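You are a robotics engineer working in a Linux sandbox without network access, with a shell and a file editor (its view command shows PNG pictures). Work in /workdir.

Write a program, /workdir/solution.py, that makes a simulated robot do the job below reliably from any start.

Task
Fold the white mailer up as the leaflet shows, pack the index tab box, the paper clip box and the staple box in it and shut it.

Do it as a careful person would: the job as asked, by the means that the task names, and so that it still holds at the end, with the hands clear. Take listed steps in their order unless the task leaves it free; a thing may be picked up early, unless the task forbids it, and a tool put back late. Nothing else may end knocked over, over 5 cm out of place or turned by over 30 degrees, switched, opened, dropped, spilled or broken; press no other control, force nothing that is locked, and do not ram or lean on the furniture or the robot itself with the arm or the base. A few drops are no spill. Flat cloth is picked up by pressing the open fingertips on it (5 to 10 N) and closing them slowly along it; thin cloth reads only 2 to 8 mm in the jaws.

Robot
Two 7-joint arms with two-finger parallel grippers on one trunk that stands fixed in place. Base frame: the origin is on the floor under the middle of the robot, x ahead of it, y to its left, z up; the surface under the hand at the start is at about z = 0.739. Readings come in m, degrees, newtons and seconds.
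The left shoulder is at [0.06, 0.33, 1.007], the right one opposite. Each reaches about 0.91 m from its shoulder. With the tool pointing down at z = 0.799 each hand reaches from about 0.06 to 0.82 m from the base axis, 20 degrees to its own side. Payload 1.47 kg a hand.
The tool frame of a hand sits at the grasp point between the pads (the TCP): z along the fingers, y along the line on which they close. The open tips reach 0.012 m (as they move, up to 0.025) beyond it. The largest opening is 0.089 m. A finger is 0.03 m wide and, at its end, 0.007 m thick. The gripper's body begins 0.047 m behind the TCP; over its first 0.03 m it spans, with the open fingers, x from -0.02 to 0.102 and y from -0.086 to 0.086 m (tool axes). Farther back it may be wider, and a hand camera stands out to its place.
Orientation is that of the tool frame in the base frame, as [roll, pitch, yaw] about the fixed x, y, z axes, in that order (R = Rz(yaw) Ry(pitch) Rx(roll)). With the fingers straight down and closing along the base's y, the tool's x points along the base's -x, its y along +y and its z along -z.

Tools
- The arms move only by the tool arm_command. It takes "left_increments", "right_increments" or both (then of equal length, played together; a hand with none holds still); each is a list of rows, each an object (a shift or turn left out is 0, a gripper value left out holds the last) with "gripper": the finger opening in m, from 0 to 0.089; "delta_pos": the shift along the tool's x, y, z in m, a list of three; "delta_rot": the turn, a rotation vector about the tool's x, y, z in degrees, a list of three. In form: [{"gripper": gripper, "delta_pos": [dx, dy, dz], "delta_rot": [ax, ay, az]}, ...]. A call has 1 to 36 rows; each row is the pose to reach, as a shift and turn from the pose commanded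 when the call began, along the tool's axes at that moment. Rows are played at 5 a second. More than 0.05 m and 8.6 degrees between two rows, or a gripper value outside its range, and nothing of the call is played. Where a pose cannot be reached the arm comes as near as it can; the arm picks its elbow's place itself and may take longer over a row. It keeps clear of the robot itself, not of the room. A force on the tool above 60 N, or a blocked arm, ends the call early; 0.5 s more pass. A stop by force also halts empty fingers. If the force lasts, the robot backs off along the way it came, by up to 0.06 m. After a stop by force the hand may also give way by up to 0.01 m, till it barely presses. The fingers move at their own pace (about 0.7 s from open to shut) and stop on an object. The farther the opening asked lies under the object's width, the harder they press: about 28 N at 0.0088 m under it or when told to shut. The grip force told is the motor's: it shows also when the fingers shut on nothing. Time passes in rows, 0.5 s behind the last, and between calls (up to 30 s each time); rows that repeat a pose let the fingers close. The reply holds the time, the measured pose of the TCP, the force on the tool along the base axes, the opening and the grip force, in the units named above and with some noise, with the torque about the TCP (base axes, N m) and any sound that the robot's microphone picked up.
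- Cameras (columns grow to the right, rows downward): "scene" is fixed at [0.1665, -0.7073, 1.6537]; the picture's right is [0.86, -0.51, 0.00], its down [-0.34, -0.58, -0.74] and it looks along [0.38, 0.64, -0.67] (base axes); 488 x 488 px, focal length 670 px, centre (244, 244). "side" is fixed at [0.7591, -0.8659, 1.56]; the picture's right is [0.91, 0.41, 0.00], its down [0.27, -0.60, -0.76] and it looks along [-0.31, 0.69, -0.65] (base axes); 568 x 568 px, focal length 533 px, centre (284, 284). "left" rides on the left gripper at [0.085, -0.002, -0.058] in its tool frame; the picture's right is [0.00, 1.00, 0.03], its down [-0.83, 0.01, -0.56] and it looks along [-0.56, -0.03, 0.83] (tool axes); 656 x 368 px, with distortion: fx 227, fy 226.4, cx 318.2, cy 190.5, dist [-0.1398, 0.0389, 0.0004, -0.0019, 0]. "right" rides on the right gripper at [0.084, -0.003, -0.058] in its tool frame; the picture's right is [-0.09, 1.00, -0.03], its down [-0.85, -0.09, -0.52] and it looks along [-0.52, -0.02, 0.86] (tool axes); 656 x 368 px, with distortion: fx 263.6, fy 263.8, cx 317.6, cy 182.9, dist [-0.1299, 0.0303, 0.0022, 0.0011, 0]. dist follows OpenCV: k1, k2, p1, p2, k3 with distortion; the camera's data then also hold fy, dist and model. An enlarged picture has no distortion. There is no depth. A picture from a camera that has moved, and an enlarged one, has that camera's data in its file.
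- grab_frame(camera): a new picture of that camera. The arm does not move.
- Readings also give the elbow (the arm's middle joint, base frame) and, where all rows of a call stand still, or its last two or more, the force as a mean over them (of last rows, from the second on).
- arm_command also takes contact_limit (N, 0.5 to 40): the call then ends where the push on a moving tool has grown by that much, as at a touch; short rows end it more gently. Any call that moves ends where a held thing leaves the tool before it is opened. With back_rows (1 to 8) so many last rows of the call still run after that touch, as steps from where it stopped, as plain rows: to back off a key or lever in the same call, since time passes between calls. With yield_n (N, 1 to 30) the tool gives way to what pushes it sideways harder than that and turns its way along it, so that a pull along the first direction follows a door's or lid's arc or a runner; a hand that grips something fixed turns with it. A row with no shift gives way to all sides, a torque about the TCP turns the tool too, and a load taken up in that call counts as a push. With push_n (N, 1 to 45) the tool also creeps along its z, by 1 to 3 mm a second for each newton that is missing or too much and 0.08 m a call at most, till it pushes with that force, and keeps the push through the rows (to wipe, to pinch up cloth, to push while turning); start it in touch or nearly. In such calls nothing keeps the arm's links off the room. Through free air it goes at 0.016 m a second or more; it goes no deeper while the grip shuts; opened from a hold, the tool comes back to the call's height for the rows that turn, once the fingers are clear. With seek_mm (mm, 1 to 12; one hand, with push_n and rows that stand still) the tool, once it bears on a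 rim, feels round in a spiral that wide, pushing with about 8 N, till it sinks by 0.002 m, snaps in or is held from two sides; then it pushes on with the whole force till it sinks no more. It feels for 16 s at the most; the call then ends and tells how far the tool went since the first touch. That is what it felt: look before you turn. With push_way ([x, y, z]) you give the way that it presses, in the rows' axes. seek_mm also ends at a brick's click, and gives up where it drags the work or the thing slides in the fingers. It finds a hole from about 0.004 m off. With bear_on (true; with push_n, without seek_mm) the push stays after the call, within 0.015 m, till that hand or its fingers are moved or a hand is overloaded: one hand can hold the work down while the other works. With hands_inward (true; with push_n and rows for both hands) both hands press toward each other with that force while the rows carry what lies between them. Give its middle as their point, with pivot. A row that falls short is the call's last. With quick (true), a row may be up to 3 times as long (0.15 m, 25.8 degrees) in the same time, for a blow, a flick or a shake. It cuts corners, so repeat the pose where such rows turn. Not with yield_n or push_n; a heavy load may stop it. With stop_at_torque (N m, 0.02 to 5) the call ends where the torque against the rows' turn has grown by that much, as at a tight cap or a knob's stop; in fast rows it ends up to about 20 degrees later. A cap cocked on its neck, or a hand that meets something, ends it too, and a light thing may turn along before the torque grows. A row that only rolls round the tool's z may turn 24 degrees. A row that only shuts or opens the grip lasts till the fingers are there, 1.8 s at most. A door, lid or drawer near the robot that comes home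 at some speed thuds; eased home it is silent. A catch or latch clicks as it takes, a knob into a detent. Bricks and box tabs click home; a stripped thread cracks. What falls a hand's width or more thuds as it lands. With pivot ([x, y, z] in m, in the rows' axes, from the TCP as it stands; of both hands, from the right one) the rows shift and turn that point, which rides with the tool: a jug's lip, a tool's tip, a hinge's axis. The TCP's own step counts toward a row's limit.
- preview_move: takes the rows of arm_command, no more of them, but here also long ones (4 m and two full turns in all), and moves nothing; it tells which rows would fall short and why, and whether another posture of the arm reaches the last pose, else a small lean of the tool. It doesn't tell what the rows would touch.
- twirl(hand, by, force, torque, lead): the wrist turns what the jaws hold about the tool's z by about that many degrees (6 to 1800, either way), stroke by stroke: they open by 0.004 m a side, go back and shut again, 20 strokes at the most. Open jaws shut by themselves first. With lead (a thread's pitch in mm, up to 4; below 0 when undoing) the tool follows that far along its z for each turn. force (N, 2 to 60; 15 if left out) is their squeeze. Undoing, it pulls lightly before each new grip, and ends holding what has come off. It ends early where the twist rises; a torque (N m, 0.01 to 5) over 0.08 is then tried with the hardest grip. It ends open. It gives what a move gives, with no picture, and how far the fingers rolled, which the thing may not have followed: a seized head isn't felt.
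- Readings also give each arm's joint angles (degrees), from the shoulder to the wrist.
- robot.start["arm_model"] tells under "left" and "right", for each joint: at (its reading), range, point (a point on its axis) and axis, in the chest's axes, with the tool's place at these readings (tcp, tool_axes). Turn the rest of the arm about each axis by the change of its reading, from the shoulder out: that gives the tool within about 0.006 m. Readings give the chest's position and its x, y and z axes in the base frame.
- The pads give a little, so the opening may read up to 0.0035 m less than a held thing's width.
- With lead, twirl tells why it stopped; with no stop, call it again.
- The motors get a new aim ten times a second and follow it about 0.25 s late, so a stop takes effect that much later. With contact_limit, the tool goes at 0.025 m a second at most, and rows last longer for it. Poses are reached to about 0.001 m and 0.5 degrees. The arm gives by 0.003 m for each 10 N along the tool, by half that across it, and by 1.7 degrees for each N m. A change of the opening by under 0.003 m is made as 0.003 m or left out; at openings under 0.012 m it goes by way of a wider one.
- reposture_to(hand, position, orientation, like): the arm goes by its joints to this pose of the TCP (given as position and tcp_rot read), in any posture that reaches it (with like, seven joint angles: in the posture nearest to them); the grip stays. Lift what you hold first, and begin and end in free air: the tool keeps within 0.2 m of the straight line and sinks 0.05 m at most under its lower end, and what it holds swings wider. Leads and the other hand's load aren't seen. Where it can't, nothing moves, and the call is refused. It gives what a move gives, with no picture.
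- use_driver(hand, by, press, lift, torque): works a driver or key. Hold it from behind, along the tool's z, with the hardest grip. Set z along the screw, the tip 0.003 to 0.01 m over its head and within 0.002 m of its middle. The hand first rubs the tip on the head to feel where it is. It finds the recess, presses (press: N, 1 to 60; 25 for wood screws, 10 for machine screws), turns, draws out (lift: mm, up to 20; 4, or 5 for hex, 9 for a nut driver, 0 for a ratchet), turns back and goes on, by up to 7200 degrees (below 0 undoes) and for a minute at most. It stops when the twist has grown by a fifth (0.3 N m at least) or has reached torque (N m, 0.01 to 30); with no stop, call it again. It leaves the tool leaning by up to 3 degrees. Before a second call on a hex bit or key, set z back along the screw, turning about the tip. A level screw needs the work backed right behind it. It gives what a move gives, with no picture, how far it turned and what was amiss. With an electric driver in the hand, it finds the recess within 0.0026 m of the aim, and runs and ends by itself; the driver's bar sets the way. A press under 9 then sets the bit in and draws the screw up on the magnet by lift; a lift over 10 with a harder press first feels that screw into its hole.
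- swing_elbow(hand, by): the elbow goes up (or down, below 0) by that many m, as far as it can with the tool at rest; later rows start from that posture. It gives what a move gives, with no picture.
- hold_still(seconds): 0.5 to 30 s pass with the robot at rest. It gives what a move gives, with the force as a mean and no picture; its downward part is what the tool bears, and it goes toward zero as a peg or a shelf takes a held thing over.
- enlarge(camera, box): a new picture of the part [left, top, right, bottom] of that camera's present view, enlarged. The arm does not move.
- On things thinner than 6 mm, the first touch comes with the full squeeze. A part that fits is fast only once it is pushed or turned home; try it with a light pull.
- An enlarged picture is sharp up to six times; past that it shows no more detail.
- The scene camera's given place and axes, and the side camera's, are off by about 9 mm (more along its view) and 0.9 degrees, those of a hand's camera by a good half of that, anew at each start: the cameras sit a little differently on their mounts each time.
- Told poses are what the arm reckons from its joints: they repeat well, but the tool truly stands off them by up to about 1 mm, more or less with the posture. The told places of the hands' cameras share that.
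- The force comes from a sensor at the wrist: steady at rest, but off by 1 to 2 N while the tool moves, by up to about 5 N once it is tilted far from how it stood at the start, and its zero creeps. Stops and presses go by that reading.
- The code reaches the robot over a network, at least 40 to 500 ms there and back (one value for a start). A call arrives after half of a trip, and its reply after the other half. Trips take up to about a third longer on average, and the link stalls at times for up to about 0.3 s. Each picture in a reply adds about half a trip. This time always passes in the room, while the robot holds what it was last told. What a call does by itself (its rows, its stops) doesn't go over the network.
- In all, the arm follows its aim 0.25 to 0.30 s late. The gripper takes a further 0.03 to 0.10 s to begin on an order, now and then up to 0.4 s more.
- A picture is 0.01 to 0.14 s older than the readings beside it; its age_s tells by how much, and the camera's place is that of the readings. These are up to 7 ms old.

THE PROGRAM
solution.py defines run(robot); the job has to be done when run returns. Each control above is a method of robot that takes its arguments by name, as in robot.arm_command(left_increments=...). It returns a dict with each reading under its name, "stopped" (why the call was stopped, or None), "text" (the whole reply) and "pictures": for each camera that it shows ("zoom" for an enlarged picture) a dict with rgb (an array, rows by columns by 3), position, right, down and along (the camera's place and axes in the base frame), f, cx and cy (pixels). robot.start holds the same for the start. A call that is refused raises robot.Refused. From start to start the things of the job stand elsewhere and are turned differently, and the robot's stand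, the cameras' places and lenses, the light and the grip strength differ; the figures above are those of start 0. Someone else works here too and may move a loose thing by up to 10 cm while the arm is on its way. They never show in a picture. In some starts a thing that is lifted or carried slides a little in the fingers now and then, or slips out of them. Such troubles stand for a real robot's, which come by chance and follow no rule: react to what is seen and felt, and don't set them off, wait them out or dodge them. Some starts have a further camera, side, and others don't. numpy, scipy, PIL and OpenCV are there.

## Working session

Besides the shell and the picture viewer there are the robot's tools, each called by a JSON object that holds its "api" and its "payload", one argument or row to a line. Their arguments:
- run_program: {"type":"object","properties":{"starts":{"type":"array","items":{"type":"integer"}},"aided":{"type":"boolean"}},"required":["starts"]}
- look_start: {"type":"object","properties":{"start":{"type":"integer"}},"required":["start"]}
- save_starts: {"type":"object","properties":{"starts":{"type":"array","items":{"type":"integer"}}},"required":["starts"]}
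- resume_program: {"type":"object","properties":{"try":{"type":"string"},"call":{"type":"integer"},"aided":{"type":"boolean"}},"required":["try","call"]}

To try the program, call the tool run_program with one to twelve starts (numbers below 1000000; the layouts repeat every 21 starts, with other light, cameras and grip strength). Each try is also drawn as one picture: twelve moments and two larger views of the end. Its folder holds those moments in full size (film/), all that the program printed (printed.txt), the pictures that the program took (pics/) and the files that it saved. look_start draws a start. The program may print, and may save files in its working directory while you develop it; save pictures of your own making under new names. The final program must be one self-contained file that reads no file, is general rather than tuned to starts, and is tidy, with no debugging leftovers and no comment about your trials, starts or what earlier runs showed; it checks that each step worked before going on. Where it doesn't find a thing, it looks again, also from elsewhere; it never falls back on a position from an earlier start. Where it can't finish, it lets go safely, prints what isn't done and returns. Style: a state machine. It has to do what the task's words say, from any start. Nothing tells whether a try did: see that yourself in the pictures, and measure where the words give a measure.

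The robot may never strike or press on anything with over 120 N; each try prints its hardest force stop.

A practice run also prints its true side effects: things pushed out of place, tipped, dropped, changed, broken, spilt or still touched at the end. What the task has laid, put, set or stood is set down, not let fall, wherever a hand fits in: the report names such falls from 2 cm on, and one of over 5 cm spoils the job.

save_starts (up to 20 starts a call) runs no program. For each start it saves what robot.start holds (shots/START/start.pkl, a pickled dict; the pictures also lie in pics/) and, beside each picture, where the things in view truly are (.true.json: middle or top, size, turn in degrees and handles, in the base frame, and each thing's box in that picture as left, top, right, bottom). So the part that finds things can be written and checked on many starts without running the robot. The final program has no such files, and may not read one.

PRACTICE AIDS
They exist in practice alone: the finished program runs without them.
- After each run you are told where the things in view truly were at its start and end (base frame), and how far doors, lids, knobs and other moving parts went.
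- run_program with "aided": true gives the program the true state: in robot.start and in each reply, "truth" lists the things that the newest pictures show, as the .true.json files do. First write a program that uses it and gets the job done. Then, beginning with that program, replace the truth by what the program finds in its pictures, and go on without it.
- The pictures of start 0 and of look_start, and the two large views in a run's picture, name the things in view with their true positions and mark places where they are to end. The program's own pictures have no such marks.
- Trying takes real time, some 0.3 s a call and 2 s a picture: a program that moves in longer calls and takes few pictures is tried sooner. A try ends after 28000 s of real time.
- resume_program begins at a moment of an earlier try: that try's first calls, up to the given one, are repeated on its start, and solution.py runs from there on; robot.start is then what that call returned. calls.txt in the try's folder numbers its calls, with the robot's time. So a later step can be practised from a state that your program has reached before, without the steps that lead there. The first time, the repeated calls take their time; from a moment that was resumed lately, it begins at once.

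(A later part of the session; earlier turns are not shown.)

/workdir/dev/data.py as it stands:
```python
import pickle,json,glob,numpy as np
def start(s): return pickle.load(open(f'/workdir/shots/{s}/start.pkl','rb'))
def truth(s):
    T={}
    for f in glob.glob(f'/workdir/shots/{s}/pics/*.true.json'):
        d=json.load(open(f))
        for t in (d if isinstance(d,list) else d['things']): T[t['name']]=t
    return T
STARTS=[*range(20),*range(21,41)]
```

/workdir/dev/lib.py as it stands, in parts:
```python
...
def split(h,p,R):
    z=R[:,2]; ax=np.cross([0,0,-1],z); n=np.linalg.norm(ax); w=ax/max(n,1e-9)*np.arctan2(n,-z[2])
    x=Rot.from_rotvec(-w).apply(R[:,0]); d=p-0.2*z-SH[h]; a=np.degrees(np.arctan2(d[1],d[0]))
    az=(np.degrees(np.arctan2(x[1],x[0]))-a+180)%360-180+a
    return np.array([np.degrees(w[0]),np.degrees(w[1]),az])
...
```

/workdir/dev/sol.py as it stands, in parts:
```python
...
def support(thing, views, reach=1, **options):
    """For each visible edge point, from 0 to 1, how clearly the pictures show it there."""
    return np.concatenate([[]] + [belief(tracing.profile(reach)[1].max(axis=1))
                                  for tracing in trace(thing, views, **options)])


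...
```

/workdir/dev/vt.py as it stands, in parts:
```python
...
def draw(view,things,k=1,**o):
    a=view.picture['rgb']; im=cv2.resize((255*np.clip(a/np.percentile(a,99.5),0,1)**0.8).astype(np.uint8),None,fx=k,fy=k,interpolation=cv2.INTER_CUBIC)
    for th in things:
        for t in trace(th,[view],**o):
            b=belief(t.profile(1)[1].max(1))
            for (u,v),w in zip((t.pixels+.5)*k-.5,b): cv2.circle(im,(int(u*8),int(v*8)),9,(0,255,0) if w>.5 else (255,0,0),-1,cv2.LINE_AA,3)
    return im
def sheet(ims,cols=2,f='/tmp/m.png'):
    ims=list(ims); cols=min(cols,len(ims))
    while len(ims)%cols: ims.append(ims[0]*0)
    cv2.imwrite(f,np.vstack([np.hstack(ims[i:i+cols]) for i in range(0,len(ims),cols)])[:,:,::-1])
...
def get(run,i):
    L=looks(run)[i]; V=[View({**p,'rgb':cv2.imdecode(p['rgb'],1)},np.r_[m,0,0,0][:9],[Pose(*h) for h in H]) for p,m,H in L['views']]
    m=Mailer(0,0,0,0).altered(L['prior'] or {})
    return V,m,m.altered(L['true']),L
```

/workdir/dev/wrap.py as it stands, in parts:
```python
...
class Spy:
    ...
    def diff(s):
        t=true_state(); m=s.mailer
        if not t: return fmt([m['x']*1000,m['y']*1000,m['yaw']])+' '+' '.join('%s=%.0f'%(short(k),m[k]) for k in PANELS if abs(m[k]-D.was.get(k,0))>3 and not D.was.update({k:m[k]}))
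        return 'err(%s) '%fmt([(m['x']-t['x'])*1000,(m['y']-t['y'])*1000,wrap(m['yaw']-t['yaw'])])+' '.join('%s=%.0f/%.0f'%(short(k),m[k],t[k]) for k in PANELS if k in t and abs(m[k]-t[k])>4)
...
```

{"api": "run_program", "payload": {
  "starts": [345,346,347,348],
  "aided": true
}}

```text
start 345: the program ran to its end; ended at 559 s after 324 calls; force stops 0; side effects: none; picture: runs/134_start345/film.png
truly, at the start (base frame, m): white mailer middle [0.578, -0.143, 0.743], turned 47.0 degrees; index tab box middle [0.784, -0.352, 0.749], turned -36.0 degrees; white mailer inside top [0.575, -0.141, 0.744], turned 47.0 degrees; paper clip box middle [0.814, -0.194, 0.75], turned 1.0 degrees; staple box middle [0.688, 0.257, 0.749], turned 69.0 degrees; white mailer left front ear middle [0.562, -0.285, 0.743], turned to -0.0 degrees (shut 90.0, open 0.0); white mailer left inner wall middle [0.443, -0.287, 0.743], turned to 0.0 degrees (shut 90.0, open 0.0); white mailer left wall top middle [0.467, -0.261, 0.743], turned to 0.0 degrees (shut 90.0, open 0.0); white mailer left outer wall middle [0.492, -0.235, 0.743], turned to -0.0 degrees (shut 90.0, open 0.0); white mailer front wall middle [0.641, -0.203, 0.743], turned to 0.0 degrees (shut 90.0, open 0.0); white mailer right lid wing middle [0.525, 0.051, 0.743], turned to 0.0 degrees (shut 90.0, open 0.0); white mailer tuck flap middle [0.394, 0.03, 0.743], turned to -0.0 degrees (shut 90.0, open 0.0); white mailer lid middle [0.453, -0.026, 0.743], turned to -0.0 degrees (shut 90.0, open 0.0); white mailer left back ear middle [0.438, -0.168, 0.743], turned to 0.0 degrees (shut 90.0, open 0.0); white mailer right back ear middle [0.594, -0.002, 0.743], turned to 0.0 degrees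 (shut 90.0, open 0.0); white mailer back wall middle [0.515, -0.084, 0.743], turned to -0.0 degrees (shut 90.0, open 0.0)
truly, at the end (base frame, m): white mailer middle [0.506, -0.017, 0.743], turned 110.0 degrees; index tab box middle [0.784, -0.352, 0.749], turned -36.0 degrees; white mailer inside top [0.502, -0.018, 0.744], turned 110.0 degrees; paper clip box middle [0.651, -0.409, 0.75], turned -17.0 degrees; staple box middle [0.688, 0.257, 0.749], turned 69.0 degrees; white mailer right lid wing middle [0.396, 0.056, 0.857], turned to 0.5 degrees (shut 90.0, open 0.0); white mailer lid middle [0.431, -0.044, 0.857], turned to 9.6 degrees (shut 90.0, open 0.0); white mailer tuck flap middle [0.421, -0.047, 0.937], turned to -0.0 degrees (shut 90.0, open 0.0); white mailer back wall middle [0.446, -0.038, 0.774], turned to 73.2 degrees (shut 90.0, open 0.0); white mailer right back ear middle [0.408, 0.069, 0.772], turned to -0.7 degrees (shut 90.0, open 0.0); white mailer left lid wing middle [0.467, -0.143, 0.857], turned to 1.0 degrees (shut 90.0, open 0.0); white mailer right outer wall middle [0.464, 0.102, 0.743], turned to -0.0 degrees (shut 90.0, open 0.0); white mailer front wall middle [0.586, 0.011, 0.753], turned to 19.3 degrees (shut 90.0, open 0.0); white mailer right front ear middle [0.547, 0.118, 0.753], turned to 0.0 degrees (shut 90.0, open 0.0); white mailer right wall top middle [0.452, 0.136, 0.743], turned to 0.6 degrees (shut 90.0, open 0.0); white mailer right inner wall middle [0.44, 0.169, 0.743], turned to 0.0 degrees (shut 90.0, open 0.0)
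truly, parts that move: white mailer left front ear turns from 90 (shut) to 0 (open) degrees: -0 at the start, -0 to -0 on the way, 0 at the end; white mailer left inner wall turns from 90 (shut) to 0 (open) degrees: 0 at the start, 0 to 0 on the way, -0 at the end; white mailer left wall top turns from 90 (shut) to 0 (open) degrees: 0 at the start, 0 to 0.1 on the way, 0 at the end; white mailer left outer wall turns from 90 (shut) to 0 (open) degrees: -0 at the start, -0 to 0.1 on the way, 0 at the end; white mailer front wall turns from 90 (shut) to 0 (open) degrees: 0 at the start, 0 to 45.8 on the way, 19.3 at the end; white mailer right lid wing turns from 90 (shut) to 0 (open) degrees: 0 at the start, 0 to 1.5 on the way, 0.5 at the end; white mailer tuck flap turns from 90 (shut) to 0 (open) degrees: -0 at the start, -0 to -0 on the way, -0 at the end; white mailer lid turns from 90 (shut) to 0 (open) degrees: -0 at the start, -0 to 13 on the way, 9.6 at the end
Could not fold the back wall: the panel lid stands at -27 degrees.
Could not lift the back wall: the mailer is not seen as it should be.
Could not lift the back wall: the mailer is not seen as it should be.
Could not lift the back wall: the mailer is not seen as it should be.
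Could not lift the back wall: the mailer is not seen as it should be.
Could not lift the back wall: the mailer is not seen as it should be.
Could not lift the back wall: the mailer is not seen as it should be.
Not done: lift the back wall, fold the back wall, fold the front wall, fold the first ears, fold the other ears, lock the first side, lock the other side, place the tray, pack the index tab box, pack the paper clip box, pack the staple box, fold the wings, fold the tuck flap, tuck the flap in, press the lid home.

start 346: the program ran to its end; ended at 737 s after 496 calls; force stops 0; side effects: none; picture: runs/134_start346/film.png
truly, at the start (base frame, m): white mailer middle [0.519, 0.037, 0.746], turned 1.0 degrees; index tab box middle [0.798, -0.237, 0.753], turned -95.0 degrees; white mailer inside top [0.519, 0.041, 0.748], turned 1.0 degrees; paper clip box middle [0.622, 0.343, 0.754], turned 101.0 degrees; staple box middle [0.659, -0.111, 0.753], turned 19.0 degrees; white mailer left lid wing middle [0.408, 0.205, 0.746], turned to 0.0 degrees (shut 90.0, open 0.0); white mailer left back ear middle [0.403, 0.119, 0.746], turned to 0.0 degrees (shut 90.0, open 0.0); large slotted disc middle [0.4, -0.656, 0.763], turned -64.0 degrees; white mailer lid middle [0.514, 0.208, 0.746], turned to -0.0 degrees (shut 90.0, open 0.0); white mailer back wall middle [0.516, 0.123, 0.746], turned to -0.0 degrees (shut 90.0, open 0.0); peg board middle [0.551, -0.629, 0.767], turned -64.0 degrees; white mailer tuck flap middle [0.512, 0.289, 0.746], turned to -0.0 degrees (shut 90.0, open 0.0); white mailer left outer wall middle [0.393, 0.033, 0.746], turned to -0.0 degrees (shut 90.0, open 0.0); white mailer left wall top middle [0.357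, 0.032, 0.746], turned to 0.0 degrees (shut 90.0, open 0.0); white mailer left inner wall middle [0.322, 0.032, 0.746], turned to 0.0 degrees (shut 90.0, open 0.0); white mailer right lid wing middle [0.62, 0.211, 0.746], turned to 0.0 degrees (shut 90.0, open 0.0)
truly, at the end (base frame, m): white mailer middle [0.514, -0.005, 0.746], turned 82.0 degrees; index tab box middle [0.7, -0.24, 0.753], turned -94.0 degrees; white mailer inside top [0.51, -0.004, 0.748], turned 82.0 degrees; staple box middle [0.66, -0.38, 0.753], turned -6.0 degrees; white mailer left wall top middle [0.501, -0.094, 0.811], turned to 93.3 degrees (shut 90.0, open 0.0); white mailer right wall top middle [0.526, 0.085, 0.811], turned to 93.7 degrees (shut 90.0, open 0.0); white mailer right lid wing middle [0.473, 0.108, 0.864], turned to 1.4 degrees (shut 90.0, open 0.0); white mailer left lid wing middle [0.444, -0.102, 0.864], turned to 0.8 degrees (shut 90.0, open 0.0); white mailer left inner wall middle [0.502, -0.09, 0.779], turned to 86.1 degrees (shut 90.0, open 0.0); white mailer left outer wall middle [0.501, -0.098, 0.779], turned to 89.6 degrees (shut 90.0, open 0.0); white mailer left front ear middle [0.532, -0.098, 0.778], turned to 89.5 degrees (shut 90.0, open 0.0); white mailer right outer wall middle [0.527, 0.088, 0.779], turned to 89.6 degrees (shut 90.0, open 0.0); white mailer right inner wall middle [0.526, 0.081, 0.779], turned to 85.7 degrees (shut 90.0, open 0.0); white mailer right front ear middle [0.556, 0.08, 0.778], turned to 89.5 degrees (shut 90.0, open 0.0); white mailer left back ear middle [0.471, -0.09, 0.778], turned to 89.5 degrees (shut 90.0, open 0.0); white mailer lid middle [0.458, 0.003, 0.864], turned to -1.2 degrees (shut 90.0, open 0.0)
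truly, parts that move: white mailer left lid wing turns from 90 (shut) to 0 (open) degrees: 0 at the start, 0 to 2.3 on the way, 0.8 at the end; white mailer left back ear turns from 90 (shut) to 0 (open) degrees: 0 at the start, -15.6 to 170.4 on the way, 89.5 at the end; white mailer lid turns from 90 (shut) to 0 (open) degrees: -0 at the start, -8.7 to 21.8 on the way, -1.2 at the end; white mailer back wall turns from 90 (shut) to 0 (open) degrees: -0 at the start, -0 to 143.5 on the way, 87.9 at the end; white mailer tuck flap turns from 90 (shut) to 0 (open) degrees: -0 at the start, -1.7 to -0 on the way, -1.7 at the end; white mailer left outer wall turns from 90 (shut) to 0 (open) degrees: -0 at the start, -0.1 to 90.4 on the way, 89.6 at the end; white mailer left wall top turns from 90 (shut) to 0 (open) degrees: 0 at the start, 0 to 99.1 on the way, 93.3 at the end; white mailer left inner wall turns from 90 (shut) to 0 (open) degrees: 0 at the start, 0 to 107.8 on the way, 86.1 at the end
Could not lift the back wall: it has slipped off the finger.

start 347: the program ran to its end; ended at 724 s after 462 calls; force stops 0; side effects: none; picture: runs/134_start347/film.png
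truly, at the start (base frame, m): white mailer middle [0.624, 0.21, 0.739], turned 63.0 degrees; index tab box middle [0.808, 0.156, 0.745], turned 106.0 degrees; white mailer inside top [0.62, 0.212, 0.74], turned 63.0 degrees; paper clip box middle [0.517, -0.147, 0.746], turned -44.0 degrees; staple box middle [0.758, 0.005, 0.745], turned -167.0 degrees; white mailer lid middle [0.472, 0.289, 0.739], turned to -0.0 degrees (shut 90.0, open 0.0); white mailer tuck flap middle [0.4, 0.326, 0.739], turned to -0.0 degrees (shut 90.0, open 0.0); white mailer left inner wall middle [0.533, 0.035, 0.739], turned to 0.0 degrees (shut 90.0, open 0.0); white mailer right lid wing middle [0.52, 0.383, 0.739], turned to 0.0 degrees (shut 90.0, open 0.0); white mailer left lid wing middle [0.423, 0.195, 0.739], turned to 0.0 degrees (shut 90.0, open 0.0); white mailer back wall middle [0.547, 0.25, 0.739], turned to -0.0 degrees (shut 90.0, open 0.0); white mailer left wall top middle [0.549, 0.066, 0.739], turned to 0.0 degrees (shut 90.0, open 0.0); white mailer right back ear middle [0.601, 0.35, 0.739], turned to 0.0 degrees (shut 90.0, open 0.0); white mailer left back ear middle [0.496, 0.148, 0.739], turned to 0.0 degrees (shut 90.0, open 0.0); white mailer left outer wall middle [0.566, 0.098, 0.739], turned to -0.0 degrees (shut 90.0, open 0.0); white mailer left front ear middle [0.647, 0.069, 0.739], turned to -0.0 degrees (shut 90.0, open 0.0)
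truly, at the end (base frame, m): white mailer middle [0.529, -0.037, 0.739], turned 79.0 degrees; index tab box middle [0.671, 0.54, 0.745], turned 138.0 degrees; white mailer inside top [0.526, -0.036, 0.74], turned 79.0 degrees; paper clip box middle [0.682, -0.252, 0.746], turned -59.0 degrees; staple box middle [0.362, -0.291, 0.745], turned 175.0 degrees; white mailer left wall top middle [0.512, -0.125, 0.804], turned to 94.3 degrees (shut 90.0, open 0.0); white mailer right wall top middle [0.547, 0.052, 0.804], turned to 93.2 degrees (shut 90.0, open 0.0); white mailer right lid wing middle [0.495, 0.078, 0.856], turned to 1.3 degrees (shut 90.0, open 0.0); white mailer left lid wing middle [0.454, -0.13, 0.856], turned to -1.4 degrees (shut 90.0, open 0.0); white mailer left inner wall middle [0.513, -0.121, 0.771], turned to 85.0 degrees (shut 90.0, open 0.0); white mailer left outer wall middle [0.512, -0.128, 0.772], turned to 89.6 degrees (shut 90.0, open 0.0); white mailer left front ear middle [0.542, -0.131, 0.77], turned to 89.5 degrees (shut 90.0, open 0.0); white mailer right outer wall middle [0.547, 0.055, 0.772], turned to 89.6 degrees (shut 90.0, open 0.0); white mailer right front ear middle [0.576, 0.046, 0.77], turned to 89.5 degrees (shut 90.0, open 0.0); white mailer right inner wall middle [0.546, 0.048, 0.772], turned to 86.2 degrees (shut 90.0, open 0.0); white mailer left back ear middle [0.482, -0.119, 0.77], turned to 89.5 degrees (shut 90.0, open 0.0)
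truly, parts that move: white mailer lid turns from 90 (shut) to 0 (open) degrees: -0 at the start, -8.3 to 23.1 on the way, -1.3 at the end; white mailer tuck flap turns from 90 (shut) to 0 (open) degrees: -0 at the start, -1.7 to -0 on the way, -1.7 at the end; white mailer left inner wall turns from 90 (shut) to 0 (open) degrees: 0 at the start, 0 to 107.3 on the way, 85 at the end; white mailer right lid wing turns from 90 (shut) to 0 (open) degrees: 0 at the start, 0 to 1.5 on the way, 1.3 at the end; white mailer left lid wing turns from 90 (shut) to 0 (open) degrees: 0 at the start, -2 to 2.9 on the way, -1.4 at the end; white mailer back wall turns from 90 (shut) to 0 (open) degrees: -0 at the start, -0 to 145.2 on the way, 88 at the end; white mailer left wall top turns from 90 (shut) to 0 (open) degrees: 0 at the start, 0 to 99 on the way, 94.3 at the end; white mailer right back ear turns from 90 (shut) to 0 (open) degrees: 0 at the start, -20.6 to 171.7 on the way, 89.8 at the end

start 348: the program ran to its end; ended at 1014 s after 696 calls; force stops 0; side effects: none; picture: runs/134_start348/film.png
truly, at the start (base frame, m): white mailer middle [0.513, 0.039, 0.737], turned -90.0 degrees; index tab box middle [0.878, -0.277, 0.743], turned -166.0 degrees; white mailer inside top [0.517, 0.039, 0.739], turned -90.0 degrees; paper clip box middle [0.651, -0.209, 0.744], turned 108.0 degrees; staple box middle [0.388, 0.296, 0.744], turned -135.0 degrees; white mailer right inner wall middle [0.513, -0.158, 0.737], turned to 0.0 degrees (shut 90.0, open 0.0); white mailer right wall top middle [0.513, -0.123, 0.737], turned to 0.0 degrees (shut 90.0, open 0.0); white mailer left front ear middle [0.428, 0.153, 0.737], turned to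 -0.0 degrees (shut 90.0, open 0.0); white mailer right back ear middle [0.598, -0.075, 0.737], turned to 0.0 degrees (shut 90.0, open 0.0); white mailer left outer wall middle [0.513, 0.165, 0.737], turned to -0.0 degrees (shut 90.0, open 0.0); white mailer right outer wall middle [0.513, -0.087, 0.737], turned to -0.0 degrees (shut 90.0, open 0.0); white mailer left wall top middle [0.513, 0.201, 0.737], turned to 0.0 degrees (shut 90.0, open 0.0); white mailer front wall middle [0.427, 0.039, 0.737], turned to 0.0 degrees (shut 90.0, open 0.0); white mailer right lid wing middle [0.684, -0.067, 0.737], turned to 0.0 degrees (shut 90.0, open 0.0); white mailer left inner wall middle [0.513, 0.236, 0.737], turned to 0.0 degrees (shut 90.0, open 0.0); white mailer left back ear middle [0.598, 0.152, 0.737], turned to 0.0 degrees (shut 90.0, open 0.0)
truly, at the end (base frame, m): white mailer middle [0.519, -0.01, 0.737], turned 90.0 degrees; index tab box middle [0.702, -0.36, 0.743], turned -171.0 degrees; white mailer inside top [0.515, -0.01, 0.739], turned 90.0 degrees; paper clip box middle [0.562, -0.44, 0.744], turned 84.0 degrees; staple box middle [0.388, 0.296, 0.744], turned -135.0 degrees; white mailer left wall top middle [0.519, -0.1, 0.802], turned to 94.9 degrees (shut 90.0, open 0.0); white mailer right wall top middle [0.519, 0.08, 0.802], turned to 93.8 degrees (shut 90.0, open 0.0); white mailer right lid wing middle [0.464, 0.096, 0.855], turned to 1.3 degrees (shut 90.0, open 0.0); white mailer left lid wing middle [0.463, -0.116, 0.855], turned to 0.4 degrees (shut 90.0, open 0.0); white mailer left outer wall middle [0.519, -0.104, 0.77], turned to 89.6 degrees (shut 90.0, open 0.0); white mailer left inner wall middle [0.519, -0.097, 0.77],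 turned to 85.5 degrees (shut 90.0, open 0.0); white mailer left front ear middle [0.55, -0.1, 0.769], turned to 89.5 degrees (shut 90.0, open 0.0); white mailer right outer wall middle [0.519, 0.083, 0.77], turned to 89.6 degrees (shut 90.0, open 0.0); white mailer right inner wall middle [0.519, 0.076, 0.77], turned to 85.6 degrees (shut 90.0, open 0.0); white mailer right front ear middle [0.55, 0.08, 0.769], turned to 89.5 degrees (shut 90.0, open 0.0); white mailer left back ear middle [0.489, -0.1, 0.769], turned to 89.5 degrees (shut 90.0, open 0.0)
truly, parts that move: white mailer right inner wall turns from 90 (shut) to 0 (open) degrees: 0 at the start, 0 to 109.8 on the way, 85.6 at the end; white mailer right wall top turns from 90 (shut) to 0 (open) degrees: 0 at the start, -0.2 to 99 on the way, 93.8 at the end; white mailer left front ear turns from 90 (shut) to 0 (open) degrees: -0 at the start, -21 to 172 on the way, 89.5 at the end; white mailer right back ear turns from 90 (shut) to 0 (open) degrees: 0 at the start, -20.9 to 172 on the way, 89.5 at the end; white mailer left outer wall turns from 90 (shut) to 0 (open) degrees: -0 at the start, -0.1 to 90.5 on the way, 89.6 at the end; white mailer right outer wall turns from 90 (shut) to 0 (open) degrees: -0 at the start, -0.1 to 90.4 on the way, 89.6 at the end; white mailer left wall top turns from 90 (shut) to 0 (open) degrees: 0 at the start, -0.2 to 99.1 on the way, 94.9 at the end; white mailer front wall turns from 90 (shut) to 0 (open) degrees: 0 at the start, -0.1 to 145.6 on the way, 88 at the end
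Could not place the blank: the blank did not come to the work place.
```

```bash
cd /workdir && grep -n -A48 "== fold the back wall" runs/134_start345/log.txt | cut -c1-200 | head -64; grep -n "GRAB\|heard" runs/134_start34*/log.txt | cut -c1-220; cat dev/bench.py; cat dev/vt.py; cat dev/draw.sh
```

```text
170:== fold the back wall call 186 t=234
171-#187 t=240 approach L(146.6 -0.7 27.2) F(-0 0 -0)  |
172-  look22 0.90 err(-0.9 -0.4 0.1) 
173-#190 t=242 hold_down L(145.5 0.2 6.1) F(-0 -1 0)  |
174-#191 t=243 bear_down L(145.4 -0.3 5.9) F(-1 2 42)  |
175-#192 t=244 lift_off R(-146.1 0.1 33.8) F(-1 -1 -2)  |
176-#193 t=246 hold_side_panel R(-209.5 -69.5 119.0) F(-1 -1 -2)  |
177-#194 t=250 sweep_wall R(111.9 219.8 8.8) F(1 -1 1)  |
178-#195 t=254 sweep_wall R(20.7 16.5 33.3) F(-1 5 13)  | x=548 lid=10 be+=-3 back=138
179-#196 t=264 wait  | be-=-8 be+=-8 back=141
180-#197 t=268 sweep_wall R(111.3 114.2 131.4) F(1 -0 1)  | y=-6 be+=-1 back=83
181-#198 t=269 sweep_wall R(111.6 114.3 231.5) F(1 -0 1)  |
182-#199 t=273 fold_back R(-30.0 -133.9 120.0) F(-1 0 -0)  |
183-  look23 0.75 err(0.3 -0.3 0.3) lid=-28/10 tuck=-17/-0 w+=20/2 be-=-3/-8
184-  CHECK FAILED the panel lid stands at -27 degrees
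185-!! FAILURE fold the back wall : the panel lid stands at -27 degrees
186-#202 t=278 let_go R(-34.7 -127.7 219.7) F(0 0 0)  |
187-#203 t=283 let_go L(192.0 -0.0 84.1) F(0 -0 -0)  | x=546 y=-8
188-#204 t=285 rise L(192.7 0.7 261.4) F(0 0 -0) R(-60.1 -73.8 255.4) F(-0 -0 0)  | be-=-1
189-#205 t=286 turn_hands L(249.6 0.9 261.6) F(0 -0 -0) R(-252.3 -75.9 255.1) F(-0 -0 0)  |
190-#206 t=288 unwind L(250.7 -68.8 263.0) F(0 -0 -0)  |
191-#207 t=289 unwind L(249.2 -69.3 262.9) F(0 -0 -0)  |
192-#208 t=292 unwind R(-235.8 -70.7 262.8) F(-1 -1 -2)  |
193-#209 t=293 unwind R(-235.7 -70.8 262.8) F(-1 -0 -2)  |
194-#210 t=295 study L(210.8 -70.6 120.5) F(1 -0 -0) R(-210.2 -69.1 120.2) F(-1 -1 -2)  |
195-  look24 0.87 err(0.2 -0.2 0.1) back=-31/83 lid=-30/10 tuck=-17/-0 be+=-9/-1 be-=-5/-1
196-  box24 paper True 0.92 646 -415 742 err(-4.6 -6.3) 4.5 size -7.1 -5.1 0.0
197-  box24 stapl True 0.95 687 258 742 err(-1.4 1.3) 0.5 size -0.2 0.0 -1.0
198-== lift the back wall call 212 t=295
199-#213 t=306 rise L(213.2 -71.4 162.8) F(-0 0 -0) R(-208.4 -71.2 162.9) F(-1 -0 -2)  |
200-#214 t=308 turn_hands L(251.0 -70.8 162.4) F(0 -0 -0) R(-233.7 -71.9 162.6) F(-1 -0 -2)  |
201-#215 t=310 unwind L(252.2 -69.2 163.7) F(0 0 -0)  |
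202-#216 t=310 unwind L(252.2 -68.9 162.8) F(0 0 -0)  |
203-#217 t=314 unwind R(-254.4 174.8 155.2) F(0 -0 0)  |
204-#218 t=314 unwind R(-254.1 175.5 165.3) F(0 -0 0) o80.2  |
205-#219 t=316 approach L(0.1 29.4 26.0) F(1 -0 -0) R(-93.0 177.3 81.5) F(0 -0 0) o79.4  | x=537 y=-11 yaw=94 back=77
206-  LOOK25 FAILED
207-!! FAILURE lift the back wall : the mailer is not seen as it should be
208-#222 t=325 let_go L(40.9 29.5 112.2) F(-0 -0 -0)  |
209-#223 t=328 let_go R(-94.3 180.8 185.2) F(-0 -0 0) o88.9  |
210-#224 t=329 rise L(40.7 29.4 159.5) F(0 -0 -1)  |
211-#225 t=331 turn_hands L(254.0 32.7 159.5) F(0 -0 -0) R(-254.7 179.5 168.1) F(-0 -0 0) o88.9  |
212-#226 t=332 unwind L(252.4 -69.5 162.6) F(-0 -0 -1)  |
213-#227 t=333 unwind L(251.7 -69.1 162.8) F(0 -0 0)  |
214-#228 t=336 unwind R(-242.1 -70.3 171.7) F(-1 -0 -2) o88.9  |
215-#229 t=338 unwind R(-233.5 -70.6 163.0) F(-1 -0 -2)  |
216-#230 t=339 study L(210.0 -70.0 121.4) F(0 -0 0) R(-210.2 -70.2 120.0) F(-1 -0 -1)  |
217-  look26 0.86 err(-0.5 -0.4 0.6) back=-30/77 lid=-21/10 tuck=-17/-0 be+=-9/-1 w+=6/1
218-  box26 paper True 0.82 647 -413 742 err(-4.1 -4.3) 4.9 size -7.4 -5.2 0.0
runs/134_start346/log.txt:423:#438 t=643 lock_side L(87.7 -11.4 67.5) F(-1 3 30) heard: click, click | be-=84 fe-=87 r+=95 i+=86
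runs/134_start346/log.txt:473:#489 t=727 pinch_side R(-91.0 -12.3 8.2) F(-0 -0 0) o13.2 heard: click, click | r-=80 i-=99
runs/134_start347/log.txt:383:#401 t=618 lock_side L(87.3 -12.0 68.0) F(1 2 31) heard: click, click | r+=94 i+=86
runs/134_start347/log.txt:437:#456 t=714 pinch_side R(-82.3 -12.6 83.4) F(1 -0 1) o50.4 heard: click, click |
runs/134_start348/log.txt:590:#628 t=907 lock_side L(87.5 -12.2 67.7) F(0 1 30) heard: click, click | i+=86 r+=95
runs/134_start348/log.txt:655:#694 t=1012 lock_side R(-87.5 -11.2 67.3) F(1 1 28) heard: click, click | r-=95 i-=86
# offline: replay find_mailer on recorded looks. usage: bench.py mode runs...
from vt import *
import glob,multiprocessing as mp
def short(k): return k if isinstance(k,str) else ''.join(w[0] for w in k[0].split())+'+-'[k[1]<0]
def one(a):
    run,i,mode=a
    V,m,t,L=get(run,i)
    if len(V)!=2 or not L['prior'] or L['state'] in('find the things','make room','place the blank','calibrate') or L['state'].startswith('pack'): return
    m.locked=set(L.get('locked') or ({'base'} if m['back']>60 else ()))
    un=L.get('unsure')
    if un is None: un=[k for k in PANELS if m[k]!=0 and float(m[k]*10).is_integer() and m[k]!=-10 and m[k] not in (90,94,86,89)]
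    if mode=='all': un=list(PANELS)
    elif mode=='check' and not un: return
    t0=time.process_time(); f=find_mailer(m,V,un)
    bad=['%s=%.0f/%.0f(%.0f)'%(short(k),f[k],t[k],m[k]) for k in PANELS if k in L['true'] and abs(f[k]-t[k])>(6 if k in('front','back') else 12) and (k in un or k in('front','back')) and not (isinstance(k,tuple) and k[0] in('rim','inner'))]
    for s in SIDES:
        a,b=(sum(x[k,s] for k in('outer','rim','inner')) for x in(f,t))
        if abs(a-b)>10 and ('inner',s) in un: bad.append('sum%d=%.0f/%.0f'%(s,a,b))
    e=norm((f.origin-t.origin)[:2])*1000
    if e>2: bad.append('xy=%.1f'%e)
    return run,i,L['state'],agreement(f,V),bad,time.process_time()-t0
if __name__=='__main__':
    cv2.setNumThreads(1)
    runs=[os.path.basename(d) for r in sys.argv[2:] for d in sorted(glob.glob('/workdir/runs/%s*'%r)) if os.path.exists(d+'/looks.pkl')] if (os:=__import__('os')) else 0
    R=[]
    for run in runs:
        n=len(looks(run))
        with mp.Pool(2) as p: R+=[r for r in p.map(one,[(run,i,sys.argv[1]) for i in range(n)],1) if r]
        vt=sys.modules['vt']; vt._L.clear()
    for r in R:
        if r[4] or r[3]<.68: print(r[0],r[1],r[2][:22],'%.2f'%r[3],*r[4])
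    print(len(R),'looks',sum(bool(r[4]) for r in R),'bad; cpu %.2f'%np.mean([r[5] for r in R]))
import pickle,time,sys
sys.path.insert(0,'/workdir/dev')
from sol import *
from data import truth,start,STARTS
np.set_printoptions(precision=2,suppress=True,linewidth=170)
def survey(s):
    M={1:np.zeros(9),-1:np.zeros(9)}
    return M,[View(p,M[side],[Pose(*h) for h in H]) for side,(p,H) in pickle.load(open(f'/workdir/runs/058_start{s}/views.pkl','rb'))]
def draw(view,things,k=1,**o):
    a=view.picture['rgb']; im=cv2.resize((255*np.clip(a/np.percentile(a,99.5),0,1)**0.8).astype(np.uint8),None,fx=k,fy=k,interpolation=cv2.INTER_CUBIC)
    for th in things:
        for t in trace(th,[view],**o):
            b=belief(t.profile(1)[1].max(1))
            for (u,v),w in zip((t.pixels+.5)*k-.5,b): cv2.circle(im,(int(u*8),int(v*8)),9,(0,255,0) if w>.5 else (255,0,0),-1,cv2.LINE_AA,3)
    return im
def sheet(ims,cols=2,f='/tmp/m.png'):
    ims=list(ims); cols=min(cols,len(ims))
    while len(ims)%cols: ims.append(ims[0]*0)
    cv2.imwrite(f,np.vstack([np.hstack(ims[i:i+cols]) for i in range(0,len(ims),cols)])[:,:,::-1])
_L={}
def looks(run):
    if run not in _L: _L[run]=pickle.load(open(f'/workdir/runs/{run}/looks.pkl','rb'))
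    return _L[run]
def get(run,i):
    L=looks(run)[i]; V=[View({**p,'rgb':cv2.imdecode(p['rgb'],1)},np.r_[m,0,0,0][:9],[Pose(*h) for h in H]) for p,m,H in L['views']]
    m=Mailer(0,0,0,0).altered(L['prior'] or {})
    return V,m,m.altered(L['true']),L
#!/bin/bash
# dev/draw.sh RUN: the walls' story, one paragraph per start
for d in /workdir/runs/$1_*; do echo "-- ${d##*/}"; awk '/^== /{on=($0~"fold the (back|front|first|other)|straighten|stand the|lock the")} on' $d/log.txt | grep -E '^#[0-9]+ t=[0-9]+ (wait|straighten_lid|stand_walls|raise_side|fold_rim|roll_side|pinch_side|lock_side)|check (front|back)|^!!' | sed -E 's/^#[0-9]+ t=[0-9]+ //; s/ (ind|pap|sta)\([^)]*\)//g; s/ [LR]\([^|]*(click)[^|]*\|/ CLICK/; s/ [LR]\([^|]*\|//; s/ (i.|o.|w.|x|y|yaw)=-?[0-9]+//g; /^(roll|pinch|lock|raise)/s/ .e.=-?[0-9]+//g; /^wait/s/ .e-=-?[0-9]+//g; s/_(side|walls|lid)//; s/ \|//; s/ .e.=[0-9]+\/[0-9]+//g; s/front/f/; s/back/b/; s/ +/ /g' | grep -E '=|CLICK|!!' | tr '\n' ';' | cut -c1-${2:-900}; echo; done
```

```bash
cd /workdir && awk '/== place the blank/,/== calibrate/' runs/134_start348/log.txt | grep -E "place_blank|==|FAIL|look" | cut -c1-200 | head -70
```

```text
== place the blank call 111 t=164
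  look13 0.95 err(-0.6 -1.2 -0.0) 
#129 t=192 place_blank L(-25.8 117.6 4.6) F(-2 -0 4) o60.8/1 R(42.8 -154.3 3.9) F(-0 -1 2) o58.8  | x=536 y=-3 yaw=-104
#130 t=193 place_blank L(-140.4 -53.6 123.7) F(-1 0 0) o60.1 R(139.8 55.1 122.7) F(-0 -0 0) o58.8  |
  look14 0.95 err(-0.7 0.4 -0.1) 
  look15 0.95 err(-0.8 -0.8 0.2) 
#150 t=222 place_blank L(-94.7 69.4 5.3) F(-1 -1 4) o60.5/1 R(50.0 -170.4 3.6) F(1 1 3) o58.8/1  | x=531 y=-7 yaw=-107
#151 t=224 place_blank L(-140.0 -54.0 123.6) F(-1 0 0) o60.1 R(140.2 54.1 123.0) F(0 0 0) o58.8  |
  look16 0.96 err(-0.6 -0.1 0.1) 
  look17 0.95 err(-0.3 -0.8 0.3) 
#172 t=253 place_blank L(-96.3 76.3 4.9) F(-1 -1 3) o60.8 R(45.3 -168.2 4.2) F(1 -0 -0) o58.8/1  | x=508 y=-4 yaw=-138
#173 t=255 place_blank L(-140.3 -54.0 124.1) F(-1 -0 0) o60.1 R(141.0 54.2 123.4) F(0 0 0) o58.8  |
  look18 0.96 err(-0.4 0.5 0.4) 
  look19 0.94 err(-0.7 -0.4 0.5) 
#193 t=281 place_blank L(-138.3 23.0 4.5) F(-1 -2 4) o60.8/1 R(115.8 -94.3 6.2) F(2 4 8) o59.5/2  | x=476 y=16 yaw=-144
#194 t=283 place_blank L(-139.7 -54.4 121.7) F(-1 0 0) o60.1 R(139.3 54.0 122.1) F(0 -0 0) o58.8  |
  look20 0.97 err(-0.3 -0.0 0.2) 
  look21 0.93 err(-0.4 -0.5 0.3) 
#214 t=308 place_blank L(-155.4 44.4 5.5) F(-1 -2 5) o60.8/1 R(110.6 -47.2 6.2) F(1 3 8) o59.5/2  | yaw=-148
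#215 t=310 place_blank L(-140.8 -55.1 122.9) F(-1 0 0) o60.1 R(140.0 54.8 123.1) F(0 -0 0) o58.8  |
  look22 0.97 err(-0.6 -0.6 -0.1) 
  look23 0.94 err(-0.8 -0.9 0.0) 
#236 t=337 place_blank L(-156.0 31.2 3.8) F(-1 -3 3) o60.5/1 R(114.4 -38.6 6.3) F(1 3 8) o59.5/2  | x=493 y=-8 yaw=-167
#237 t=339 place_blank L(-139.3 -54.3 121.5) F(-1 -0 0) o60.1 R(139.6 54.4 122.5) F(0 -0 0) o58.8  |
  look24 0.96 err(-0.6 -0.3 0.3) 
  look25 0.93 err(-1.2 -0.5 0.4) 
#257 t=363 place_blank L(-147.8 -50.2 4.0) F(-1 -3 1) o60.5/1 R(130.3 -27.1 6.4) F(-1 4 7) o59.5/1  | x=489 y=17 yaw=-175
#258 t=365 place_blank L(-139.8 -54.8 122.2) F(-1 -0 1) o60.1 R(139.7 53.8 123.0) F(0 -0 0) o58.8  |
  look26 0.97 err(-0.3 -0.3 0.5) 
  look27 0.95 err(-0.4 -0.3 0.0) 
#278 t=396 place_blank L(-95.1 -97.2 3.9) F(-1 -0 0) o60.1 R(18.2 158.5 4.2) F(-1 -1 1) o58.8  | y=5 yaw=127
#279 t=398 place_blank L(140.3 -53.5 123.1) F(-0 -1 0) o60.1 R(-140.3 53.3 122.4) F(1 0 0) o58.8  | x=487 y=3
  look28 0.94 err(-1.1 -0.5 0.0) 
!! FAILURE place the blank : the blank did not come to the work place
== find the things call 283 t=408
#290 t=417 look_round L(116.5 -182.2 271.1) F(0 -0 1) R(-213.0 58.8 269.8) F(1 -1 -0)  |
#293 t=422 look_round L(185.5 -228.3 267.2) F(-1 1 1) R(-277.6 108.8 267.4) F(1 -1 0)  |
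#296 t=425 look_round L(97.5 -150.3 239.9) F(0 -0 0) R(-176.8 49.7 240.8) F(1 -0 0)  |
== make room call 298 t=425
== place the blank call 298 t=425
  look33 0.96 err(-0.7 -0.3 0.1) 
#314 t=452 place_blank L(43.7 -143.0 4.9) F(1 -0 3) o60.5 R(-115.2 86.7 5.7) F(-0 -1 3) o60.5  | x=519 y=0 yaw=108
#315 t=454 place_blank L(139.9 -53.8 122.8) F(0 -1 0) o60.1 R(-140.2 53.5 123.4) F(1 -0 0) o60.1  |
  look34 0.97 err(-1.0 0.4 0.3) 
  look35 0.95 err(-0.7 0.2 0.3) 
#335 t=475 place_blank L(97.6 -93.5 5.3) F(2 0 4) o60.5/1 R(-124.8 76.1 5.6) F(-1 -1 3) o60.5/1  | x=516 y=3 yaw=102
#336 t=478 place_blank L(140.8 -54.4 122.9) F(0 -1 0) o60.1 R(-140.1 53.4 122.9) F(1 -0 0) o60.1  |
  look36 0.97 err(-1.2 -0.5 -0.4) 
  look37 0.95 err(-0.8 -0.6 -0.4) 
#356 t=500 place_blank L(105.2 -84.5 6.2) F(2 0 4) o60.5 R(-136.5 58.9 4.5) F(-1 -2 3) o60.1  | x=522 y=-5 yaw=97
#357 t=502 place_blank L(140.3 -54.2 122.6) F(0 -1 0) o60.1 R(-140.1 54.8 123.3) F(1 0 -0) o60.1  |
  look38 0.97 err(-0.7 -0.7 -0.4) 
  look39 0.95 err(-0.4 -0.5 -0.4) 
#376 t=525 place_blank L(119.8 -69.4 4.6) F(2 -1 2) o60.5/1 R(-133.0 52.3 4.4) F(0 0 0) o60.1/1  | x=524 y=-10 yaw=92
#377 t=526 place_blank L(139.7 -53.7 122.7) F(0 -1 0) o60.1 R(-139.8 54.2 123.2) F(1 0 -0) o60.1  |
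  look40 0.97 err(-1.3 -0.4 0.1) 
== calibrate call 379 t=526 0.6 -0.4 -1.4 -0.2 -0.2 0.5 0.7 0.4 0.0 | -2.7 1.7 -0.0 -0.0 -0.1 -0.3 -0.7 -0.4 0.0 |
```

```bash
cd /workdir && cat > /tmp/a.py <<'E'
from vt import *
ims=[]
for i in (23,24):
    V,m,t,L=get('134_start345',i)
    print(i,{k:round(v,1) for k,v in t.state.items() if abs(v)>1})
    for only in (['back'],['lid'],['tuck'],[('wing',1)],[('wing',-1)],[('back ear',1)],[('back ear',-1)]):
        s=support(t,V,2,only=only); print(only,len(s),s.mean() if len(s) else 0)
    ims+=[draw(v,[t],1.2) for v in V]
sheet(ims)
E
dev/py /tmp/a.py
```

```text
23 {'yaw': 89.0, 'front': 19.4, 'back': 82.8, 'lid': 9.6, ('wing', 1): 1.5, ('back ear', -1): -8.2}
['back'] 84 0.6895165471803575
['lid'] 2 0.05580315925180912
['tuck'] 33 0.09595727505670353
[('wing', 1)] 18 0.38038114830851555
[('wing', -1)] 4 0.7209582179784775
[('back ear', 1)] 27 0.6886078411782229
[('back ear', -1)] 44 0.4068634863519533
24 {'yaw': 89.0, 'front': 19.4, 'back': 82.6, 'lid': 9.6, ('wing', 1): 1.5}
['back'] 48 0.6829938863714536
['lid'] 7 0.8143528614725385
['tuck'] 70 0.8986432875905718
[('wing', 1)] 24 0.965215931336085
[('wing', -1)] 38 0.8252847320155093
[('back ear', 1)] 18 0.7215850729909208
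[('back ear', -1)] 19 0.6577301323413849
```

View /tmp/m.png

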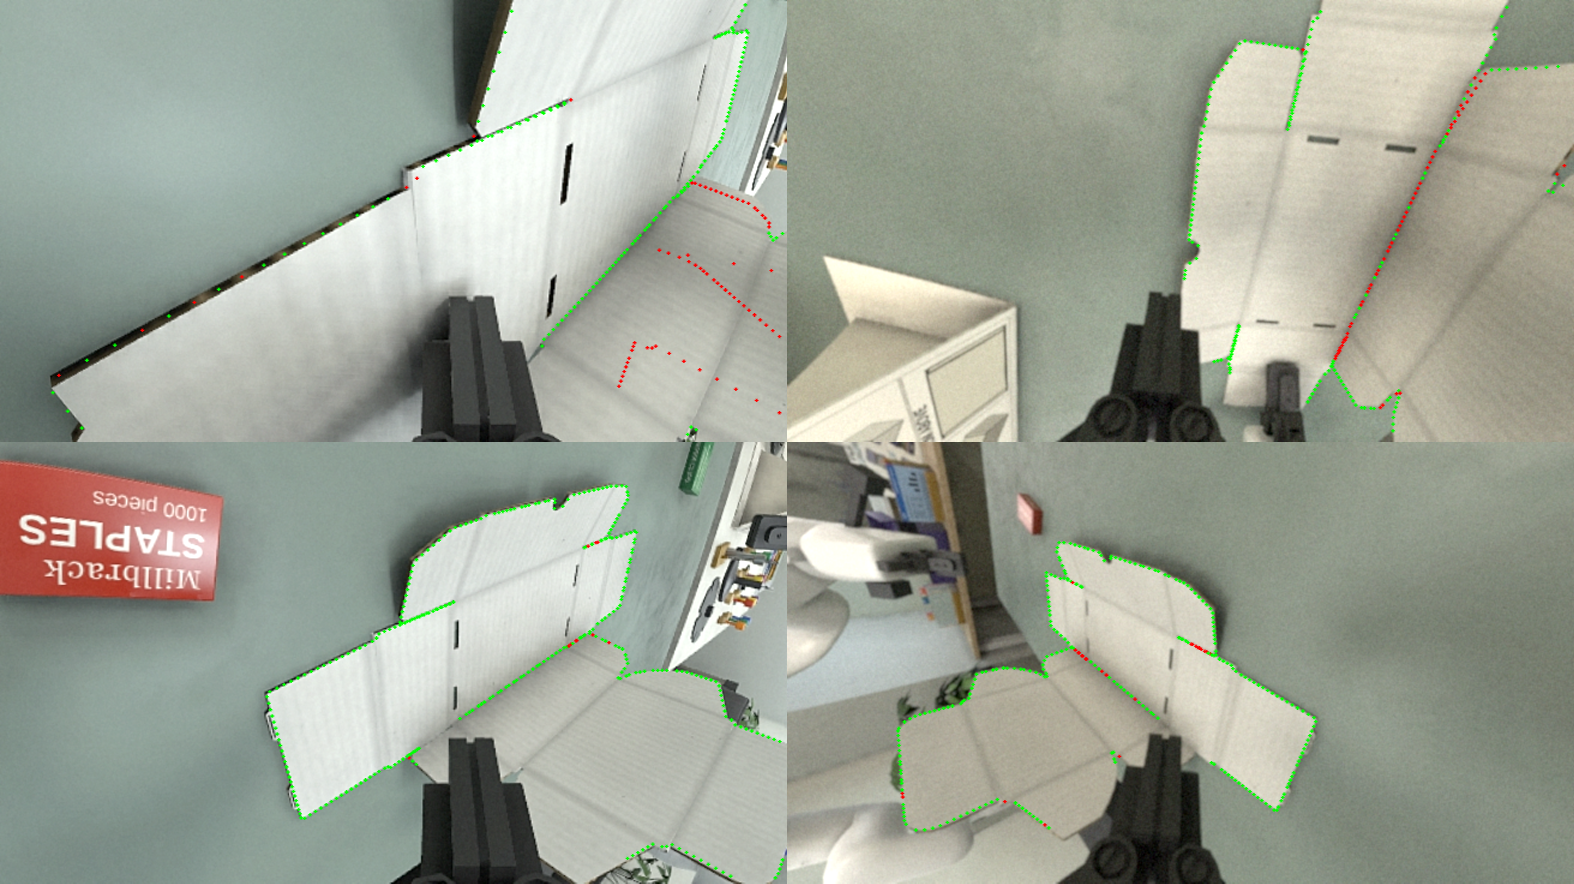

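```bash
cd /workdir && cat > /tmp/b.py <<'E'
import json,glob,numpy as np
seen={}
for f in glob.glob('/workdir/runs/1[0-9][0-9]_start*/pics/000_[lr]*.json'):
    s=int(f.split('start')[1].split('/')[0]); d=json.load(open(f)); seen[s,f.split('_')[-1][0]]=d
r=np.sqrt(np.linspace(0,6,601)); out=[]
for k,d in sorted(seen.items()):
    k1,k2,p1,p2,k3=d.get('dist',[0]*5); rd=r*(1+k1*r**2+k2*r**4+k3*r**6)
    corner=np.hypot(max(d['cx'],656-d['cx']),max(d['cy'],368-d['cy']))/d['f']
    mono=np.diff(rd)>0
    if not mono.all() or rd[-1]<corner: out.append((k,round(d['f']),k1,k2,k3,d.get('model'),'turn at r2=%.1f rd=%.2f end=%.2f corner %.2f'%(r[np.argmin(mono)]**2,rd.max(),rd[-1],corner)))
print(len(seen),len(out))
for o in out: print(*o)
print(set(d.get('model') for d in seen.values()), np.percentile([d['dist'][:2] for d in seen.values()],[0,10,50,90,100],axis=0), np.percentile([d['f'] for d in seen.values()],[0,50,100]))
E
python3 /tmp/b.py
```

```text
170 4
(306, 'r') 292 -0.0852 0.0022 0 radial turn at r2=5.0 rd=1.41 end=1.39 corner 1.30
(313, 'r') 317 -0.0746 -0.007 0 radial turn at r2=3.0 rd=1.24 end=0.74 corner 1.22
(338, 'l') 303 -0.0894 0.0003 0 radial turn at r2=3.8 rd=1.30 end=1.16 corner 1.27
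(345, 'l') 333 -0.0712 -0.009 0 radial turn at r2=2.9 rd=1.22 end=0.61 corner 1.18
{'radial'} [[-0.1446  -0.009  ]
 [-0.13712  0.00868]
 [-0.10085  0.0256 ]
 [-0.07039  0.04101]
 [-0.066    0.0542 ]] [201.2 234.9 333.4]
```

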